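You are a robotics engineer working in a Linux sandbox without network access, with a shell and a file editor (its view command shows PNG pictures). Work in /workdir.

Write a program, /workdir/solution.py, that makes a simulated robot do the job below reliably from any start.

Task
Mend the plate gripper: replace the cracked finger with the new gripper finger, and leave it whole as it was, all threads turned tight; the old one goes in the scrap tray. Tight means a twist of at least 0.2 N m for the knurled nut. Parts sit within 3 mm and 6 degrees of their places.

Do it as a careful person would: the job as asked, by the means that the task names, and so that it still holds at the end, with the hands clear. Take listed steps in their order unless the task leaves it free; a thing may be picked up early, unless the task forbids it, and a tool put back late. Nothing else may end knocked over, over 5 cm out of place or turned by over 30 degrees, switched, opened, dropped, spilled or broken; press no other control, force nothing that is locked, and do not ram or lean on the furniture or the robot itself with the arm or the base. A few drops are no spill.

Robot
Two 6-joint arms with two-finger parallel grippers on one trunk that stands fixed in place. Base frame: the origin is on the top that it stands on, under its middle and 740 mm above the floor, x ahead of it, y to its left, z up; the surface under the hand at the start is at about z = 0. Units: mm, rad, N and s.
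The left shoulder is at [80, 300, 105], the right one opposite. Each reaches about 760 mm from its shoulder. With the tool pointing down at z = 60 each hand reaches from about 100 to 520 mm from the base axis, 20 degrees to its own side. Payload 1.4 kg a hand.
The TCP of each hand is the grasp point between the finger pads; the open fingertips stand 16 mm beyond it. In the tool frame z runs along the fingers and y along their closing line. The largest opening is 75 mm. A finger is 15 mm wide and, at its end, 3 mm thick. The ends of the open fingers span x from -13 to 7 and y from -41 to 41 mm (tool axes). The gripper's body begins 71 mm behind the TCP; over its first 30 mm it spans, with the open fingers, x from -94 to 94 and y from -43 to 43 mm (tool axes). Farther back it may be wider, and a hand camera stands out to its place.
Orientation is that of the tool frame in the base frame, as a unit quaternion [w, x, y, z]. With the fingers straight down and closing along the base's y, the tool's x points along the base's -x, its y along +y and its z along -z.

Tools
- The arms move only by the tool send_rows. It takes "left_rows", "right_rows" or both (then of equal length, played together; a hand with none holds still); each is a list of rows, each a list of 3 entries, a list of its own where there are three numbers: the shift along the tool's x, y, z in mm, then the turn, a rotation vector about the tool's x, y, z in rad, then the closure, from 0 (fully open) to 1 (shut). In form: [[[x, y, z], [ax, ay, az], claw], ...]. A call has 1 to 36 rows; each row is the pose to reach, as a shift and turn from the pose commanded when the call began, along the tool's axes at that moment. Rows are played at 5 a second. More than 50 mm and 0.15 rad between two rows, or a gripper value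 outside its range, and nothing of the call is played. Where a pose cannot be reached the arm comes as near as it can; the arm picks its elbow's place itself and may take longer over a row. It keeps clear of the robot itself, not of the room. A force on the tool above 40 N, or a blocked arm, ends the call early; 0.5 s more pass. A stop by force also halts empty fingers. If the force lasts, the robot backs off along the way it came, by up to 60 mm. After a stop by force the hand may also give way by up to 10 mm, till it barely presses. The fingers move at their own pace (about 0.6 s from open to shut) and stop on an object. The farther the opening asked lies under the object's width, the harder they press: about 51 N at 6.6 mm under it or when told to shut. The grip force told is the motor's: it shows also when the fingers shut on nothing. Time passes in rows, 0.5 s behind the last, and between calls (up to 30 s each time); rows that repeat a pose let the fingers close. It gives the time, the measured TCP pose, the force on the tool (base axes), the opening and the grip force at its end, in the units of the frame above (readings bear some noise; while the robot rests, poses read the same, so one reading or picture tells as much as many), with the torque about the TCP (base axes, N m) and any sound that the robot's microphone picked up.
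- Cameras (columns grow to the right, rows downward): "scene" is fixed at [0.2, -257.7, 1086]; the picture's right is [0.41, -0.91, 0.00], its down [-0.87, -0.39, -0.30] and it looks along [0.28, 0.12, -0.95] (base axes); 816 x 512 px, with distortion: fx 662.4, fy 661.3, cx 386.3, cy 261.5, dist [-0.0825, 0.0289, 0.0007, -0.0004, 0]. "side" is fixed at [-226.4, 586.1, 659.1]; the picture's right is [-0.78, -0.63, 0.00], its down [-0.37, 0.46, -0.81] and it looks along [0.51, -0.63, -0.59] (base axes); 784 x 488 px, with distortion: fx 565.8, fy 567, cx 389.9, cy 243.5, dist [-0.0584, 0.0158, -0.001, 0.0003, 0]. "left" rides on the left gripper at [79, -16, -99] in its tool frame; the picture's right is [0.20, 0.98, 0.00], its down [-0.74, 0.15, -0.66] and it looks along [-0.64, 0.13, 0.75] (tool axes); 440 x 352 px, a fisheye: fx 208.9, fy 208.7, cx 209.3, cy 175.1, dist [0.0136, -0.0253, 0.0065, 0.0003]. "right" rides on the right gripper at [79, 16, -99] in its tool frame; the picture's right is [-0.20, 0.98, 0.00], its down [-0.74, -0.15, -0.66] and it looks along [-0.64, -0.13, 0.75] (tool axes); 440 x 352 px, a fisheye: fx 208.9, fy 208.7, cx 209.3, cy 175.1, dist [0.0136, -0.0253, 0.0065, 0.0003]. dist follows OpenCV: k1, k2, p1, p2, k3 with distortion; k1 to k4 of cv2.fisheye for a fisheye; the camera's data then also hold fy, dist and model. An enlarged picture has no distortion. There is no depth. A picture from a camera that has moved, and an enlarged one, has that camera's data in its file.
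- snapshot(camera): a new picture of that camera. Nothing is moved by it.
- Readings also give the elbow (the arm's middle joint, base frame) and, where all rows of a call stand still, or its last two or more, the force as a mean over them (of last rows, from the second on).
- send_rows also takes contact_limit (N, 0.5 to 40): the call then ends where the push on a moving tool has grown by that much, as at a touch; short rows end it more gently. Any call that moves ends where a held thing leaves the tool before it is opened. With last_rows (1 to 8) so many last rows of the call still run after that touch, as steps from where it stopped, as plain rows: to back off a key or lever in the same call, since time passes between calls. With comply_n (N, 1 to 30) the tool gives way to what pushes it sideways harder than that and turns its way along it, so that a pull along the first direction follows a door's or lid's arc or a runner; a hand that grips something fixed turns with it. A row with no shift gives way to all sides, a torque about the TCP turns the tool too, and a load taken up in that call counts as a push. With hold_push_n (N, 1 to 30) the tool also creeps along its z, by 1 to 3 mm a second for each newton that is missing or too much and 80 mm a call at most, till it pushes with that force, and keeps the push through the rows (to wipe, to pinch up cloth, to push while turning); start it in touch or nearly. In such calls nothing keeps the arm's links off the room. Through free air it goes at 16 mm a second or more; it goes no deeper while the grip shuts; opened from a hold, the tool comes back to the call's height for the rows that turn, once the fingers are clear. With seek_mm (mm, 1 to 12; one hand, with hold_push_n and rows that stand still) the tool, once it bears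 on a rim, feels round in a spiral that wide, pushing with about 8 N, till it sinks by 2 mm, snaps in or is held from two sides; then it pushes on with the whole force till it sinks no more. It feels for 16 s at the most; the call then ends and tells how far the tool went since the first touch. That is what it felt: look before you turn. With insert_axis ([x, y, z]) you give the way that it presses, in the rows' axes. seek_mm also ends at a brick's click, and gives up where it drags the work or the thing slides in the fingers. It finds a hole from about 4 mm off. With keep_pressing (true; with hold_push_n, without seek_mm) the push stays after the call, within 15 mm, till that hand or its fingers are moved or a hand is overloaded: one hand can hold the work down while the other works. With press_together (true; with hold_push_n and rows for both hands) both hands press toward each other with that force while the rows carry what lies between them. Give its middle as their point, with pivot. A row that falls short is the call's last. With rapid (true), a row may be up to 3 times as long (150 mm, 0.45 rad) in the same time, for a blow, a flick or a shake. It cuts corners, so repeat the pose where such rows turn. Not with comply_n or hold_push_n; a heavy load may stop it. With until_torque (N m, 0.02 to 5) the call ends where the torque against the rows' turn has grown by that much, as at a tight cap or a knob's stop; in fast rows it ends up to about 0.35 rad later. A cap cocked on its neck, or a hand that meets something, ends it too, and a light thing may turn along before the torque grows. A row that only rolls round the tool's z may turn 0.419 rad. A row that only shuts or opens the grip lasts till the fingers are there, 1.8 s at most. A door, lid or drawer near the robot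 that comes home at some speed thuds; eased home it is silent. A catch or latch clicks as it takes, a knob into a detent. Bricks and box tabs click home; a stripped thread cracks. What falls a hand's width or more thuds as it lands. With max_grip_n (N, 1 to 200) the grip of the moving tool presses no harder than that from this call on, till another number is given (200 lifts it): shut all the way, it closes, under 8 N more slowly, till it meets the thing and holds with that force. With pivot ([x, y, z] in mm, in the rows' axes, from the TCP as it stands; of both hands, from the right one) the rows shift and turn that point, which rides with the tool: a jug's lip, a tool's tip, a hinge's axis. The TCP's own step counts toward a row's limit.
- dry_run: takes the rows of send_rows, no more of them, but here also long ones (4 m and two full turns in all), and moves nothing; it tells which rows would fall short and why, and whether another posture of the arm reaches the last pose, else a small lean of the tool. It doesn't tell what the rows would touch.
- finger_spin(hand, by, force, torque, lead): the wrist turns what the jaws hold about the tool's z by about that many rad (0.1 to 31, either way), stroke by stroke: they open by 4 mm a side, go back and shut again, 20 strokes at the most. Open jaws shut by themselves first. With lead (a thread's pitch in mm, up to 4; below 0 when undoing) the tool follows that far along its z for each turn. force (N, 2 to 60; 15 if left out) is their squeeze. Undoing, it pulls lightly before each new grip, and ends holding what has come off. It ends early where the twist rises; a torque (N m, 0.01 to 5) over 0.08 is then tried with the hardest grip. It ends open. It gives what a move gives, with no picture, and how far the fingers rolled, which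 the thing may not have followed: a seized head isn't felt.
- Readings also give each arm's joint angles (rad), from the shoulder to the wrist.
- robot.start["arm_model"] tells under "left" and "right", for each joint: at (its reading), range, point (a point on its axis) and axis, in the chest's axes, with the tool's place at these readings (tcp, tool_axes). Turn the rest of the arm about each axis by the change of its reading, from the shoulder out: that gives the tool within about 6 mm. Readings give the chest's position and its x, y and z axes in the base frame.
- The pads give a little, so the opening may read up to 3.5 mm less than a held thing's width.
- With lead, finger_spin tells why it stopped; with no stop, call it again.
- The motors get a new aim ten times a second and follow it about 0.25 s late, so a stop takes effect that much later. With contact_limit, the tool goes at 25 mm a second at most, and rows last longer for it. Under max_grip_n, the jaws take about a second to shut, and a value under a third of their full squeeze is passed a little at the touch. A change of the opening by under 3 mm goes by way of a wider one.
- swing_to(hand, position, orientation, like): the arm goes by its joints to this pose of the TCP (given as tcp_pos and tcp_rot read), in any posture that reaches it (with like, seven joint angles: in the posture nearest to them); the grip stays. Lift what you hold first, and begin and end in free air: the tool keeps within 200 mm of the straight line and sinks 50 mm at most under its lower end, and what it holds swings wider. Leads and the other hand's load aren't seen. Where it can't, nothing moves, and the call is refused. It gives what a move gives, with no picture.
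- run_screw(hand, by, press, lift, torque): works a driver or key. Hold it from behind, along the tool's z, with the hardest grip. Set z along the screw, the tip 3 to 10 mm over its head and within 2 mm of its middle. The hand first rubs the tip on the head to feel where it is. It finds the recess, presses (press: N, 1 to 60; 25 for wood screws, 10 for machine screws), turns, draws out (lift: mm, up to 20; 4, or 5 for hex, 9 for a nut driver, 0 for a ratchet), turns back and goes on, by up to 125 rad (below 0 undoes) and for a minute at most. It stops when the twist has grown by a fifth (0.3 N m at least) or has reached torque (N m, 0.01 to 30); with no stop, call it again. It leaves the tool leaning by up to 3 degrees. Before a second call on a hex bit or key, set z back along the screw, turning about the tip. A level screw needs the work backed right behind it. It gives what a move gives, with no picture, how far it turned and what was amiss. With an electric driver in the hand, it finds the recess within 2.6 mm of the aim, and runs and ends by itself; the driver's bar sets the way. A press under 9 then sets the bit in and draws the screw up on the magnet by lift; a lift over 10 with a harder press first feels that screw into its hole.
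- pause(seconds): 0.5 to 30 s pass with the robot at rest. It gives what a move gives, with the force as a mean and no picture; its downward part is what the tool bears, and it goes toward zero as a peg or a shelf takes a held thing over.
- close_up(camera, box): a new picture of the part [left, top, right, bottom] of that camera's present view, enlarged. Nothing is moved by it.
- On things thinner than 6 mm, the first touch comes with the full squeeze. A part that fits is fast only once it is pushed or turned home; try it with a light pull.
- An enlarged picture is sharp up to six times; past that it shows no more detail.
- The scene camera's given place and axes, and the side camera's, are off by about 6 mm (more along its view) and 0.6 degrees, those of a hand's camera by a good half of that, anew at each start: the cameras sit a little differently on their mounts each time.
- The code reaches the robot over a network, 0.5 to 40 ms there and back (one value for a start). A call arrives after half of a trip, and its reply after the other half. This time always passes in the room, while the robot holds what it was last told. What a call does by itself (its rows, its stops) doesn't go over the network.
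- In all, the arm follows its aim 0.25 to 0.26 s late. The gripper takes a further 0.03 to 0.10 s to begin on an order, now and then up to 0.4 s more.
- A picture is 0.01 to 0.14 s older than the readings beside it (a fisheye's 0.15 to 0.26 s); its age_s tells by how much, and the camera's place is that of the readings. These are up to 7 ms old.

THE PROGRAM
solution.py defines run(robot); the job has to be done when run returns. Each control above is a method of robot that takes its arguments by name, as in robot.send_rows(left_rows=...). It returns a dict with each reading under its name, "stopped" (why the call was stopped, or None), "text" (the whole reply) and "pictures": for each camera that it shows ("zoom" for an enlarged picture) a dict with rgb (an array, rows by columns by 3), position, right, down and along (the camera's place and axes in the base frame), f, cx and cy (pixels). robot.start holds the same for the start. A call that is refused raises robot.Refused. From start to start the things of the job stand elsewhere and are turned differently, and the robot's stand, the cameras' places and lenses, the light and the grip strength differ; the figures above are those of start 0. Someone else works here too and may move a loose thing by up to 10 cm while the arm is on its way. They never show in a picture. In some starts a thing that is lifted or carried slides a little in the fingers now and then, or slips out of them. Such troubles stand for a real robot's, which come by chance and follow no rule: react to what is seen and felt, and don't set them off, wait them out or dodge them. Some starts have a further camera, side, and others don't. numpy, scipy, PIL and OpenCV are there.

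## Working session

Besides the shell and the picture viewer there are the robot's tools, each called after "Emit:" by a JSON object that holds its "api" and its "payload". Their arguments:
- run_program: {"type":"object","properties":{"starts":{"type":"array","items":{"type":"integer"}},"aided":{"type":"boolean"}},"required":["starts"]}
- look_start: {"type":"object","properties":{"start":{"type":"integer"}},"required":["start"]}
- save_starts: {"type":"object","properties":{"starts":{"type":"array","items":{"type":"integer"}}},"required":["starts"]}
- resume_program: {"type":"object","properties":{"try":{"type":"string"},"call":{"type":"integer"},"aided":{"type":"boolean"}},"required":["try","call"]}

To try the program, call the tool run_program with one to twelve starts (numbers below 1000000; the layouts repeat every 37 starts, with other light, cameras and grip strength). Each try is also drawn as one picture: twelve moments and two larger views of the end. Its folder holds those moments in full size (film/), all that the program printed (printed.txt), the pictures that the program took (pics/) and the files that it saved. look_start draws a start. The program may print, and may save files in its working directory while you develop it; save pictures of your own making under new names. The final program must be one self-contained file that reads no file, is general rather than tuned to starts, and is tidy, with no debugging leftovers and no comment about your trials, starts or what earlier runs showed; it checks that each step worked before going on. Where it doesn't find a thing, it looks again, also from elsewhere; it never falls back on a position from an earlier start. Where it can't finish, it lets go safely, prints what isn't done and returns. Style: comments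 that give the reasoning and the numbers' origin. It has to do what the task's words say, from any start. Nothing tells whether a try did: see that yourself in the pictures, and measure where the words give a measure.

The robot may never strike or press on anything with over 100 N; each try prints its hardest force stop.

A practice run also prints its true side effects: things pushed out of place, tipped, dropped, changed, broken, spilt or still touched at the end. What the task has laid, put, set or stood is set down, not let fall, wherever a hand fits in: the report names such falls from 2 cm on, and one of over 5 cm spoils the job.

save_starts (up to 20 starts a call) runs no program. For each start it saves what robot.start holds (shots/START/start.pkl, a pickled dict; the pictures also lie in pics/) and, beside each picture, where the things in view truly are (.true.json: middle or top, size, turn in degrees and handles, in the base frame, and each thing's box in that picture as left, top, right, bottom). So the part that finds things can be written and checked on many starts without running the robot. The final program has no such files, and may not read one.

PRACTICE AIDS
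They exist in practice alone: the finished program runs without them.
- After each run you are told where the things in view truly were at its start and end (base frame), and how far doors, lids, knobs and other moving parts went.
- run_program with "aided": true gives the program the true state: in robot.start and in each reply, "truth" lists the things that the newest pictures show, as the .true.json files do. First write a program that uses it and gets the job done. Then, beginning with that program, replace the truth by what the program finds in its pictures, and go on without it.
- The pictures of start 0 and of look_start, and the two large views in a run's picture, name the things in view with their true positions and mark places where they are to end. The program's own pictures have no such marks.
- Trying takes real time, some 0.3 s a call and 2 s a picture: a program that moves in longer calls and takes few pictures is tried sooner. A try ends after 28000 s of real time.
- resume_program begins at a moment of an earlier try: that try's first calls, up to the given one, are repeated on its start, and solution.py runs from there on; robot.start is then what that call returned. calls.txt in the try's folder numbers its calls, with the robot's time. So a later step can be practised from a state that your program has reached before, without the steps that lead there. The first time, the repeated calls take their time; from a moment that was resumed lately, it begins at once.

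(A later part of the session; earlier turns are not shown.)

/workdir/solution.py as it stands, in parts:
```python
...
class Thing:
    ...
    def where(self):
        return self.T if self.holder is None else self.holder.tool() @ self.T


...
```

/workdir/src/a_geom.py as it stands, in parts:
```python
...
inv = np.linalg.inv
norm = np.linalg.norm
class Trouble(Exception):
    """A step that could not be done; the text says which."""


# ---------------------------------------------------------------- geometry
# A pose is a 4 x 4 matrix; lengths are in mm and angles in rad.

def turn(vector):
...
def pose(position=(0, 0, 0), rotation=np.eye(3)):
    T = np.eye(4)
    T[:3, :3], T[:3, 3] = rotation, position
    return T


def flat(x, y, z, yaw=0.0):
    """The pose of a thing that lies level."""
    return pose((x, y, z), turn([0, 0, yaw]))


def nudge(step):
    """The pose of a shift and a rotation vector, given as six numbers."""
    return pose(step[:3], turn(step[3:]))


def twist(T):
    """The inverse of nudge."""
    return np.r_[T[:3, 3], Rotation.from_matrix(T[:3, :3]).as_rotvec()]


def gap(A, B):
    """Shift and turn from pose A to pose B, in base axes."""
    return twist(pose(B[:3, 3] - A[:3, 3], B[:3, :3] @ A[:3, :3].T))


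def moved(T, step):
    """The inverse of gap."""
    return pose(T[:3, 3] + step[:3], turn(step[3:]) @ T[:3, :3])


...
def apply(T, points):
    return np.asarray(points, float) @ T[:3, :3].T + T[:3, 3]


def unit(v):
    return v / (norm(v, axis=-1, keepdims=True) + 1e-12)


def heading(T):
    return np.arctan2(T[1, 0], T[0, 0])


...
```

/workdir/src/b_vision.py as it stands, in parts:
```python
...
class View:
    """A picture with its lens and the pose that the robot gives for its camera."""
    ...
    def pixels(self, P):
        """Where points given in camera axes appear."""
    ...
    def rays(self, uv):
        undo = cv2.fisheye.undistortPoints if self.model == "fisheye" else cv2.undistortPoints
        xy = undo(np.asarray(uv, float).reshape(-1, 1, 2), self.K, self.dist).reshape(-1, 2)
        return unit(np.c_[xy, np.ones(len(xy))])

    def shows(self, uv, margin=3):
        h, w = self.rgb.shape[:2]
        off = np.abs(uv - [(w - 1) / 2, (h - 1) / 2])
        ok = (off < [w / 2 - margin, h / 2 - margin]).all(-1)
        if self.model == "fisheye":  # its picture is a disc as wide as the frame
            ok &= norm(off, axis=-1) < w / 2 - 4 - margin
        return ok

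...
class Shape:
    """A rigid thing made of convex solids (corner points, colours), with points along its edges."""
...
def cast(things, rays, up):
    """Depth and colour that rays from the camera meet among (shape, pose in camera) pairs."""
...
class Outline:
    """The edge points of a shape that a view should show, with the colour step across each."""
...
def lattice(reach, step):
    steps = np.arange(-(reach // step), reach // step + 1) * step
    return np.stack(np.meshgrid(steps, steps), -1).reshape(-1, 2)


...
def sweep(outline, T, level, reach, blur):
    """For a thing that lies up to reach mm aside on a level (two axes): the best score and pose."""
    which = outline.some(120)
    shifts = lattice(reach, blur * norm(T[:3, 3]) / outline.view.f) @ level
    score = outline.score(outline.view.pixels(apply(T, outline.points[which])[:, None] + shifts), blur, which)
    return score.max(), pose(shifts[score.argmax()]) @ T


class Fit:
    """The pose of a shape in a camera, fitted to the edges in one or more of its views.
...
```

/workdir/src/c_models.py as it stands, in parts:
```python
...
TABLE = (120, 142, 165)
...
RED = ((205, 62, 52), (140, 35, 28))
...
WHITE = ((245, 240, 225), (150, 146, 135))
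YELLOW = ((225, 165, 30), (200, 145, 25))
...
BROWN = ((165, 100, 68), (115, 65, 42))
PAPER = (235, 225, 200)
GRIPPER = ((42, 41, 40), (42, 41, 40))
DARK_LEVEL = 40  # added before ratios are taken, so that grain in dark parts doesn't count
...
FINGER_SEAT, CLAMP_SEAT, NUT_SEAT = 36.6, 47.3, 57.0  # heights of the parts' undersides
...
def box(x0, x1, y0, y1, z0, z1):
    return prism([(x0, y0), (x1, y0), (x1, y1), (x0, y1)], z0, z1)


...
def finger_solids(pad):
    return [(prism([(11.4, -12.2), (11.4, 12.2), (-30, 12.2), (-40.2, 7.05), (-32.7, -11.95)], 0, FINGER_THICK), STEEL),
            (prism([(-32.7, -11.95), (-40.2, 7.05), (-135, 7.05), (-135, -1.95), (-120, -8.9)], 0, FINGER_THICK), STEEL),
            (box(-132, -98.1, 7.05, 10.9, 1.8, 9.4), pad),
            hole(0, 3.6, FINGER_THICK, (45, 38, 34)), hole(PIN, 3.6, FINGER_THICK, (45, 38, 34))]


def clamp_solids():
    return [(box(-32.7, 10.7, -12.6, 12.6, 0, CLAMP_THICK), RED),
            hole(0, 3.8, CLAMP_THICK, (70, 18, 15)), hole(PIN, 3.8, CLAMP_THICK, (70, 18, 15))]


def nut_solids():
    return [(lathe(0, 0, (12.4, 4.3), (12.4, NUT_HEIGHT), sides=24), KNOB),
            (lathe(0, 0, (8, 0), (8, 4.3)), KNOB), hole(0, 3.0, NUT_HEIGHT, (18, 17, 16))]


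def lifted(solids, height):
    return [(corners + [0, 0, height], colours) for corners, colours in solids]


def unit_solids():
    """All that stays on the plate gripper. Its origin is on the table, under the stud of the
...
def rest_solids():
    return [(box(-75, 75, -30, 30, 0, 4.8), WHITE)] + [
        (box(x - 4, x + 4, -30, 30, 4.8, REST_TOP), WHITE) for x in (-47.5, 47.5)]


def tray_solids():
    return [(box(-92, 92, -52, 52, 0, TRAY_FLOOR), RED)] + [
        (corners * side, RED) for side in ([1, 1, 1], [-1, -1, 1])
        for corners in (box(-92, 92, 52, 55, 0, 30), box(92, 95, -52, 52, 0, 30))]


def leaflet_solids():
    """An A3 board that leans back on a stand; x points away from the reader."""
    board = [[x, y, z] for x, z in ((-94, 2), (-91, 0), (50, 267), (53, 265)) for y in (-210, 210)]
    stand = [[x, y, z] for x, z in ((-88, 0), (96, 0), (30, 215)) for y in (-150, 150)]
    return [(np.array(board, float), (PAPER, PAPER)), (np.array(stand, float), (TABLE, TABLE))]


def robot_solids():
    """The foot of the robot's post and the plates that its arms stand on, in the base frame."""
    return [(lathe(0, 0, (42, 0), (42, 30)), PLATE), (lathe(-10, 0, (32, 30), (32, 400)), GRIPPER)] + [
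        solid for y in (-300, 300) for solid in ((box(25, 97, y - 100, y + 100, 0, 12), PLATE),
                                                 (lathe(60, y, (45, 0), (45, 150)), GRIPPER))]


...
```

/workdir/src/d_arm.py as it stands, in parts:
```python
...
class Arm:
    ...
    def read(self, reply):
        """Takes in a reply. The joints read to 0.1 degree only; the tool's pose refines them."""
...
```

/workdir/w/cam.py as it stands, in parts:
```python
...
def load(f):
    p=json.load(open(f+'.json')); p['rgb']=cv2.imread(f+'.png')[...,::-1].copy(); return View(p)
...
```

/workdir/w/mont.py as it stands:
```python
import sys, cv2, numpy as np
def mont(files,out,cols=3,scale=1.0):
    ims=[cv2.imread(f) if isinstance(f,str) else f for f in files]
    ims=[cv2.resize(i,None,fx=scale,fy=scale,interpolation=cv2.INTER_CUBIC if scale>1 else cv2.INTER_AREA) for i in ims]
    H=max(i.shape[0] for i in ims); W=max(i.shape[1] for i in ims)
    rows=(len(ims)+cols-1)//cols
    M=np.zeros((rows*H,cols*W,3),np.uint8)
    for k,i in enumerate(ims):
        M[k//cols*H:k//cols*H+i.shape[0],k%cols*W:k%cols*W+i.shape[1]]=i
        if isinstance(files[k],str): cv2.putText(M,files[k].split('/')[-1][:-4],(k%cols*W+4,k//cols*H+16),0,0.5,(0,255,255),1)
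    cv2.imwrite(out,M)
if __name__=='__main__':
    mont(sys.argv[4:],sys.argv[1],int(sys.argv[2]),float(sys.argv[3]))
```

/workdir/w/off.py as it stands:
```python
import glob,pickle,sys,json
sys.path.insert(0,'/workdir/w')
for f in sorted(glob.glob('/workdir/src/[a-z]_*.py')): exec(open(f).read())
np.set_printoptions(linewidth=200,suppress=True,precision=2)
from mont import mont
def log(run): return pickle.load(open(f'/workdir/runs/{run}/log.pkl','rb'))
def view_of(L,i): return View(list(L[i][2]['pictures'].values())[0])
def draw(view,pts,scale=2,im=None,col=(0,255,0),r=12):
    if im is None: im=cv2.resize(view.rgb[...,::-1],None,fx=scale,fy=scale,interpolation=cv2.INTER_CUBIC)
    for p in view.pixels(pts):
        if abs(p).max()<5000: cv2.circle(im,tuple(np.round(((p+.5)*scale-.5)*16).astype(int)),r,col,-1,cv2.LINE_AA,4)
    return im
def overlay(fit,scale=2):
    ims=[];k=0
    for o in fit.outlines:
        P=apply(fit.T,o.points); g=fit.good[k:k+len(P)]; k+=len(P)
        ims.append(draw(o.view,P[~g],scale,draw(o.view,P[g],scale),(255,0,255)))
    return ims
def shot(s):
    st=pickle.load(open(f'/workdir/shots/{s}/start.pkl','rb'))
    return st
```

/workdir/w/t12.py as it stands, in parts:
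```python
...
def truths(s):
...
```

```bash
cd /workdir && cat > w/t13.py <<'E'
import sys; sys.argv=sys.argv[:1]
exec(open('/workdir/w/t12.py').read())
ims=[]
for s in range(37):
    if s==7: continue
    st=shot(s); v=View(st['pictures']['scene']); C=v.pose; d=truths(s)
    def col(T,pts):
        uv=v.pixels(apply(inv(C)@T,pts)); uv=uv[v.shows(uv)].round().astype(int); return np.median(v.rgb[uv[:,1],uv[:,0]],0).astype(int)
    g=np.c_[lattice(1,.2),np.zeros(len(lattice(1,.2)))]
    tb=col(np.eye(4),g*[250,400,0]+[300,0,0])
    print(s,tb,col(d['unit'],g*20+[72,58,62]),col(d['scrap tray'],g*30),col(d['spares rest'],g*[50,18,0]+[0,0,10]),col(d['leaflet'],np.array([[-22+72*a,200*b,135+133*a] for a,b,_ in g])) if 'leaflet' in d else None)
    if s in(4,21,1,2): ims.append(v.rgb[...,::-1].copy())
mont(ims,'w/m.png',4,.55)
E
python3 w/t13.py
```

```text
0 [132 129 118] [252 195  62] [205  65  55] [250 235 209] [181 157 132]
1 [ 93 102 110] [197 160  62] [166  59  54] [192 190 176] [177 173 158]
2 [102 109 114] [211 167  64] [158  56  49] [210 200 178] [149 140 117]
3 [103 108 109] [209 170  79] [185  80  70] [230 226 218] [175 162 135]
4 [101 113 130] [214 184 105] [186  99 102] [210 217 218] [115 115 108]
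5 [101 105 104] [200 165  54] [164  56  50] [184 187 173] [182 182 165]
6 [101 109 114] [208 166  72] [175  62  56] [175 169 155] [168 151 124]
8 [ 92 101 113] [202 164  65] [169  69  69] [186 186 181] [160 157 153]
9 [ 89 104 125] [186 156  68] [169  87  93] [188 192 197] [126 123  98]
10 [121 134 141] [252 209  78] [214  85  81] [249 251 242] [175 168 153]
11 [103 114 114] [205 169  66] [169  73  72] [202 200 194] [126 113  97]
12 [ 83  97 107] [178 151  63] [155  69  69] [171 178 174] [123 120 113]
13 [ 91 102 115] [192 158  63] [145  57  57] [192 192 187] [138 125 122]
14 [132 143 165] [254 216  84] [232  94  94] [254 253 253] [223 203 199]
15 [84 93 97] [173 139  49] [142  47  42] [188 186 172] [148 144 131]
16 [104  99  93] [205 154  53] [168  57  50] [198 179 161] [163 148 133]
17 [82 94 93] [170 141  44] [153  58  52] [158 161 148] [123 114 107]
18 [113 128 147] [231 196  85] [199  78  76] [234 239 236] [162 158 150]
19 [87 90 95] [177 138  46] [138  41  36] [182 174 161] [152 143 127]
20 [106 118 121] [210 177  83] [169  64  57] [229 230 217] [152 149 126]
21 [101 111 121] [208 174  98] [190  96  91] [174 170 157] [120 114 104]
22 [ 99 109 118] [205 164  64] [189  98  92] [174 170 156] [87 84 76]
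23 [108 114 116] [222 177  65] [178  65  60] [210 205 193] [155 136 123]
24 [90 87 88] [199 151  50] [159  53  48] [176 163 148] [151 132 122]
25 [ 96 104 107] [200 164  65] [176  77  69] [202 200 183] [167 166 149]
26 [116 127 139] [227 186  77] [206 100  96] [211 207 193] [108  96  76]
27 [103 108 122] [210 162  59] [166  48  46] [192 181 176] [181 169 162]
28 [ 99 100  95] [202 159  55] [132  42  38] [210 203 190] [140 131 118]
29 [ 97 103 109] [197 157  62] [169  66  60] [195 189 179] [129 116  99]
30 [112 109 104] [217 164  65] [174  65  56] [219 202 177] [121 107  92]
31 [114 125 137] [236 200 122] [179  77  72] [234 232 221] [157 143 128]
32 [87 95 99] [183 152  71] [148  61  60] [166 165 159] [145 143 137]
33 [107 124 139] [225 212 152] [165  80  82] [191 201 195] [148 143 133]
34 [130 134 140] [252 205  88] [213  65  57] [239 228 211] [200 184 165]
35 [ 97  99 100] [204 159  57] [152  52  45] [195 185 166] [174 161 143]
36 [100 111 123] [222 181  67] [189  73  67] [207 206 190] [173 170 153]
```

View /workdir/w/m.png

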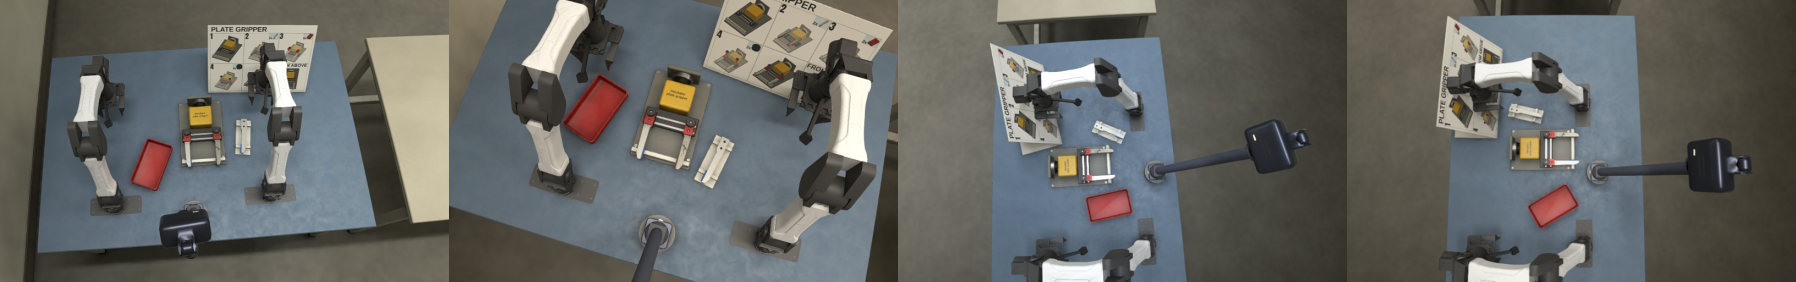

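```bash
cd /workdir && cat > src/d_arm.py <<'E'

# ---------------------------------------------------------------- an arm

# How far each joint stays behind its aim on account of friction, going up and going down (rad).
# These are means over long free moves; each arm refines them as it goes.
FRICTION = np.array([[0.006, 0.020, 0.013, 0.014, 0.016, 0.014],
                     [-0.006, -0.021, -0.021, -0.014, -0.015, -0.013]])
JOINTS = [0, 1, 3, 4, 5, 6]  # the third of the seven readings is no joint on this arm
LEVER = np.array([1, 1, 1, 150, 150, 150])  # weighs a turn as the shift that it makes 150 mm away
ROW = np.array([42, 0.135])  # a row may be 50 mm and 0.15 rad long


class Arm:
    """Moves one hand to true poses, although its joints rub and its readings are off.

    Friction: every joint is aimed beyond its goal by as much as it stays behind.
    Readings: the true pose is that of the joints plus an offset each, on a base that is
    shifted a little. A Kalman filter learns these twelve numbers from the hand's camera.
    """

    def __init__(self, robot, side):
        self.robot, self.side = robot, side
        model, chest = robot.start["arm_model"][side], np.array(robot.start["chest position"])
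        self.zero = np.array(model["at"])[JOINTS]
        self.points = np.array(model["point"])[JOINTS] + chest
        self.axes = unit(np.array(model["axis"])[JOINTS])
        self.zero_tool = pose(model["tcp"] + chest, Rotation.from_matrix(np.array(model["tool_axes"]).T).as_matrix())
        self.base = self.points[0] * [1, 1, 0]
        # Room at the stops for the friction's lead; the elbow is straight at 0.24 and is kept bent.
        self.low, self.high = np.array(model["range"])[JOINTS].T + [[0.035], [-0.035]]
        self.low[2] = 0.55
        self.friction = FRICTION.copy()
        self.error = np.zeros(12)
        self.doubt = np.diag(np.r_[[0.04] * 6, 12, 12, 2, 0.005, 0.005, 0.015] ** 2)
        self.claw, self.load, self.calibrated = 0.0, None, False
        self.read(robot.start)
        self.aim = None  # the joint angles of the commanded pose
        self.lens = View(robot.start["pictures"][side])
        self.eye = inv(self.read_tool) @ self.lens.pose  # the camera's pose in tool axes

    # -- kinematics

    def links(self, q):
        """The tool's pose at joint angles q, with a point on each joint's axis and the axes."""
        T, points, axes = np.eye(4), [], []
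        for point, axis, angle in zip(self.points, self.axes, q - self.zero):
            points.append(apply(T, point))
            axes.append(T[:3, :3] @ axis)
            R = cv2.Rodrigues(axis * angle)[0]
            T = T @ pose(point - R @ point, R)
        return T @ self.zero_tool, np.array(points), np.array(axes)

    def jacobian(self, q):
        T, points, axes = self.links(q)
        return np.c_[np.cross(axes, T[:3, 3] - points), axes].T

    def tool(self, q=None):
        """The true pose of the tool, at the present readings or at q."""
        return nudge(self.error[6:]) @ self.links((self.q if q is None else q) + self.error[:6])[0]

    def camera(self):
        return self.tool() @ self.eye

    def height(self):
        return self.tool()[2, 3]

    def bearing(self, point):
        return np.arctan2(point[1] - self.base[1], point[0] - self.base[0])

    def distance(self, point):
        return norm((point - self.base)[:2])

    def solids(self):
        """A rough hull of the arm as it stands, to tell what it hides."""
        T, points, _ = self.links(self.q)
        cube = box(-45, 45, -45, 45, -45, 45)
        return [(np.vstack([a + cube, b + cube]), WHITE) for a, b in zip(points[1:], points[2:])] + [
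            (apply(T, box(-94, 94, -55, 55, -180, 15)), GRIPPER)]

    def joints(self, T, near=None, lean=False):
        """Readings at which the tool truly has pose T, or None where there are none.
        With lean, the tool may tilt as far as the reach needs."""
        if near is None:  # the first joint sets the bearing, and the last one takes it out of the yaw
            bearing = self.bearing(T[:3, 3])
            near = np.r_[bearing, self.zero[1:5], wrapped(bearing - heading(T) + np.pi)]
        goal = inv(nudge(self.error[6:])) @ T
        weight = np.array([1, 1, 1, 3, 3, 150]) if lean else LEVER
        fit = least_squares(lambda q: weight * gap(goal, self.links(q + self.error[:6])[0]),
                            np.clip(near, self.low + 1e-6, self.high - 1e-6),
                            lambda q: weight[:, None] * self.jacobian(q + self.error[:6]),
                            bounds=(self.low, self.high), xtol=1e-4, ftol=1e-3, max_nfev=30)
        return fit.x if norm(fit.fun[[0, 1, 2, 5]] if lean else fit.fun) < (2 if lean else 0.3) else None

    def read(self, reply):
        """Takes in a reply. The joints read to 0.1 degree only; the tool's pose refines them."""
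        side = self.side
        self.read_tool = pose(reply[side + "_tcp_pos"],
                              Rotation.from_quat(np.roll(reply[side + "_tcp_rot"], -1)).as_matrix())
        q = np.array(reply[side + "_joint angles"])[JOINTS]
        weight = 1 / np.array([0.12] * 3 + [0.001] * 3)
        A = np.vstack([weight[:, None] * self.jacobian(q), np.eye(6) / 0.0006])
        b = np.r_[weight * gap(self.links(q)[0], self.read_tool), np.zeros(6)]
        self.q = q + np.linalg.lstsq(A, b, rcond=None)[0]
        self.opening = reply[side + "_gripper_width"]
        self.torque = np.array(reply[side + "_torque"]) @ self.read_tool[:3, 2]  # about the tool's z

    def learn(self, tool, noise):
        """Takes in a true pose of the tool that was seen, with its covariance (base axes)."""
        # The gears have about 0.2 degree of play, so a part of each offset is new every time.
        self.doubt[:6, :6] += np.eye(6) * 0.003 ** 2
        now = self.tool()
        H = np.c_[self.jacobian(self.q + self.error[:6]), np.eye(6)]
        H[:3, 9:] = np.cross(np.eye(3), now[:3, 3]).T
        gain = self.doubt @ H.T @ inv(H @ self.doubt @ H.T + noise)
        self.error += gain @ gap(now, tool)
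        self.doubt -= gain @ H @ self.doubt

    # -- motion

    def anchor(self):
        """Rows count from the commanded pose, which no reading tells: this sets it to the present one."""
        self.aim = np.clip(self.q, self.low, self.high)
        T = self.links(self.aim)[0]
        self.read(self.robot.swing_to(hand=self.side, position=T[:3, 3].tolist(),
                                      orientation=np.roll(Rotation.from_matrix(T[:3, :3]).as_quat(), 1).tolist()))

    def send(self, aims, hold=1, **options):
        """Plays a list of joint aims as rows; gives the reason where they were stopped."""
        if self.aim is None:
            self.anchor()
        longest = ROW * (3 if options.get("rapid") else 1)
        poses, last = [], self.aim
        for aim in aims:
            step = gap(self.links(last)[0], self.links(aim)[0])
            n = int(max([norm(step[:3]), norm(step[3:])] / longest)) + 1
            poses += [last + (aim - last) * (i + 1) / n for i in range(n)]
            last = aim
        poses += [last] * hold
        stopped = None
        while poses and not stopped:
            part, poses = poses[:36], poses[36:]
            back = inv(self.links(self.aim)[0])
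            steps = [twist(back @ self.links(q)[0]) for q in part]
            rows = [[s[:3].tolist(), s[3:].tolist(), self.claw] for s in steps]
            reply = self.robot.send_rows(**{self.side + "_rows": rows}, **options)
            self.read(reply)
            self.aim = part[-1]
            stopped = reply["stopped"] or ("out of reach" if "out of reach" in reply["text"] else None)
        if stopped:
            self.anchor()
        if self.load and self.opening < self.held_width - 3.5:  # more than the pads give
            thing = self.load
            thing.T, thing.holder, self.load = thing.where(), None, None
            raise Lost(thing)
        return stopped

    def follow(self, path, hold=1, **options):
        """Goes through joint angles, each joint aimed ahead by its friction in the way that it goes."""
        aims, last, self.way = [], self.q, np.zeros(6)
        for q in path:
            moving = np.abs(q - last) > 0.0004
            self.way = np.where(moving, np.sign(q - last), self.way)
            lead = np.select([self.way > 0, self.way < 0], self.friction, self.friction.mean(0))
            if not aims:  # take up the friction first, so that all joints set off together
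                aims.append(last + lead)
            aims.append(q + lead)
            last = np.where(moving, q, last)
        return self.send(aims, hold, **options)

    def through(self, poses, lean=False):
        """Joint angles for poses that follow on from the present one."""
        path = [self.q]
        for T in poses:
            q = self.joints(T, path[-1], lean)
            path.append(self.joints(T, path[-1], True) if q is None else q)
            if path[-1] is None:
                raise Trouble("a place is out of the %s arm's reach" % self.side)
        return path[1:]

    def go(self, goal, speed=60, hold=1):
        """Goes along the straight line to a pose, at that many mm a second."""
        start = self.tool()
        step = gap(start, goal)
        n = int(max(norm(step[:3]) / (speed * 0.2), norm(step[3:]) / 0.11)) + 1
        return self.follow(self.through([moved(start, step * (i + 1) / n) for i in range(n)]), hold)

    def settle(self, goal, tolerance=0.5, tries=4):
        """Brings the tool to rest on a pose nearby, in free air."""
        target = self.through([goal])
        for _ in range(tries):
            off = gap(self.tool(), goal)
            if norm(off[:3]) < tolerance and norm(off[3:]) < 0.015 * tolerance:
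                break
            before = self.q
            if self.follow(target):
                break
            for j in np.flatnonzero(self.way):
                row, lag = int(self.way[j] < 0), self.aim[j] - self.q[j]
                if (self.q - before)[j] * self.way[j] > 0.001 or abs(lag) > abs(self.friction[row, j]):
                    self.friction[row, j] += 0.8 * (lag - self.friction[row, j])
            self.friction = np.clip(self.friction / FRICTION, 0.4, 1.6) * FRICTION

    def relax(self):
        """Stops pushing, so that the hand stays where it is when it lets go."""
        self.send([self.q], 0)

    def grip(self, opening):
        """Sets the jaws, with the arm at rest."""
        self.claw = float(np.clip(1 - opening / 75, 0, 1))
        self.send([], 3)
E
python3 - <<'E'
s=open('/workdir/src/a_geom.py').read()
s=s.replace('''    """A step that could not be done; the text says which."""
''','''    """A step that could not be done; the text says which."""


class Lost(Exception):
    """A thing, the argument, is not where it was thought to be."""
''')
s=s.replace('''def heading(T):''','''def wrapped(angle):
    return (angle + np.pi) % (2 * np.pi) - np.pi


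def heading(T):''')
open('/workdir/src/a_geom.py','w').write(s)
E
cat > src/e_eyes.py <<'E'

# ---------------------------------------------------------------- looking

def spots(view, camera, colour, size):
    """The pixels round which a patch of that colour, about size mm wide, is likeliest.
    Light and glare change how far a colour lies from the table's, but hardly in which direction."""
    def tone(rgb):
        logs = np.log(np.asarray(rgb, np.float32) + DARK_LEVEL)
        return logs - 0.5 * logs.mean(-1, keepdims=True)  # brightness counts less than hue

    uv = view.pixels(apply(inv(camera), np.c_[lattice(1, 0.1) * [250, 400] + [300, 0], np.zeros(21 ** 2)]))
    columns, rows = uv[view.shows(uv)].astype(int).T
    way = tone(colour) - tone(TABLE)
    seen = (tone(view.rgb) - tone(np.median(view.rgb[rows, columns], axis=0))) / norm(way)
    along = seen @ unit(way)
    like = np.maximum(np.minimum(along, 0.8) - 1.5 * norm(seen - along[..., None] * unit(way), axis=-1), 0)
    return peaks(like, size * view.f / camera[2, 3])


def peaks(picture, size):
    soft = cv2.GaussianBlur(picture, (0, 0), max(0.8, size / 3))
    width = 2 * int(max(size / 2, 4)) + 1
    rows, columns = np.nonzero((soft >= cv2.dilate(soft, np.ones((width, width)))) & (soft > 0.03))
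    return np.c_[columns, rows][np.argsort(-soft[rows, columns])]


def on_level(view, camera, uv, height):
    """Where the ray of a pixel meets a level plane; camera is the camera's true pose."""
    ray = camera[:3, :3] @ view.rays(uv)[0]
    return camera[:3, 3] + ray * (height - camera[2, 3]) / min(ray[2], -1e-3)


def hunt(view, camera, shape, point, stances, reach, blur, others):
    """The best fit of a shape within reach mm of a point, at any yaw. A stance is its pose about that point."""
    back, trials = inv(camera), []
    pixel = norm(point - camera[:3, 3]) / view.f
    for stance in stances:
        n = int(np.pi * norm(apply(stance, shape.corners)[:, :2], axis=1).max() / (1.5 * blur * pixel)) + 1
        for yaw in np.arange(n) * 2 * np.pi / n:
            T = back @ flat(*point, yaw) @ stance
            outline = Outline(view, shape, T, others, camera[2, :3])
            if len(outline.points) > 15:
                trials.append(sweep(outline, T, camera[:2, :3], reach, blur))
    trials.sort(key=lambda trial: -trial[0])
    fits = [Fit([view], shape, T, T, [20, 20, 8, 0.01, 0.01, 0.2], others, camera[2, :3]) for _, T in trials[:4]]
    return max(fits, key=lambda fit: fit.count * fit.share, default=None)
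E
cat > w/t12.py <<'E'
exec(open('/workdir/w/off.py').read())
import time
def truths(s):
    t=json.load(open(glob.glob(f'/workdir/shots/{s}/pics/*scene.true.json')[0])); t=t if isinstance(t,list) else t.get('things',t)
    d={}
    for x in t:
        if 'centre' not in x: continue
        T=flat(*x['centre'][:2],0,np.radians(x['yaw']+90))
        n=x['name']
        if n=='gripper finger':
            if x['centre'][2]>30: continue
            n='spare'; T=T@flat(61.5,0,17)
        if n=='cracked finger': n='unit'; T=T@flat(61,0,0)
        d[n]=T
    return d
whole=Shape(unit_solids()+lifted(finger_solids(BROWN),FINGER_SEAT)+lifted(clamp_solids(),CLAMP_SEAT)+lifted(nut_solids(),NUT_SEAT),10)
lf=Shape(leaflet_solids(),12); tr=Shape(tray_solids(),5); rs=Shape(rest_solids(),4)
if __name__=='__main__':
  for s in map(int,sys.argv[1:]):
    st=shot(s); v=View(st['pictures']['scene']); C=v.pose; d=truths(s); line=f'{s:2d}'
    class R: start=st
    others=[(Shape(Arm(R,'right').solids()+Arm(R,'left').solids()+robot_solids(),500),inv(C))]
    for name,sh,anchor,col,size,reach,blur,sym in (('unit',whole,[72,58,62],YELLOW[0],80,15,3,False),('scrap tray',tr,[0,0,15],RED[0],110,40,3,True),('leaflet',lf,[-20,0,135],PAPER,250,150,4,False),('spares rest',rs,[0,0,5],WHITE[0],60,45,2,True)):
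        t=time.time(); anchor=np.array(anchor,float); f=None; k=0; sh_=[]
        for uv in spots(v,C,col,size):
            P=on_level(v,C,uv,anchor[2])
            if not(50<P[0]<800 and abs(P[1])<650) or (name!='leaflet' and np.isfinite(cast(others,v.rays(uv),C[2,:3])[0][0])): continue
            g=hunt(v,C,sh,P,[pose(-anchor)],reach,blur,others); k+=1
            if g and (f is None or g.count*g.share>f.count*f.share): f=g
            if (f and f.share>.6) or k>=5: break
        if f is None: line+=' | none'; continue
        T=C@f.T
        if name=='unit': C=d['unit']@inv(f.T)
        e=twist(inv(d[name])@T) if name in d else np.zeros(6); yaw=np.degrees(e[5]); yaw=(yaw+90)%180-90 if sym else yaw
        line+=f' | {name[-4:]} {norm(e[:2]):3.0f}mm {yaw:3.0f}d sh{f.share:.2f} n{f.count} k{k} {time.time()-t:2.0f}s'
        others.append((sh,f.T))
    print(line,flush=True)
E
export OMP_NUM_THREADS=1 OPENBLAS_NUM_THREADS=1; (python3 w/t12.py 0 1 2 3 4 5 6 8 9 10 11 12 13 14 15 16 17 18 > w/o1.txt 2>&1 &  python3 w/t12.py 19 20 21 22 23 24 25 26 27 28 29 30 31 32 33 34 35 36 > w/o2.txt 2>&1; wait); cat w/o1.txt w/o2.txt
```

```text
Traceback (most recent call last):
  File "/workdir/w/t12.py", line 25, in <module>
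    for uv in spots(v,C,col,size):
              ~~~~~^^^^^^^^^^^^^^
  File "<string>", line 11, in spots
ValueError: all the input array dimensions except for the concatenation axis must match exactly, but along dimension 0, the array at index 0 has size 361 and the array at index 1 has size 441
Traceback (most recent call last):
  File "/workdir/w/t12.py", line 25, in <module>
    for uv in spots(v,C,col,size):
              ~~~~~^^^^^^^^^^^^^^
  File "<string>", line 11, in spots
ValueError: all the input array dimensions except for the concatenation axis must match exactly, but along dimension 0, the array at index 0 has size 361 and the array at index 1 has size 441
```

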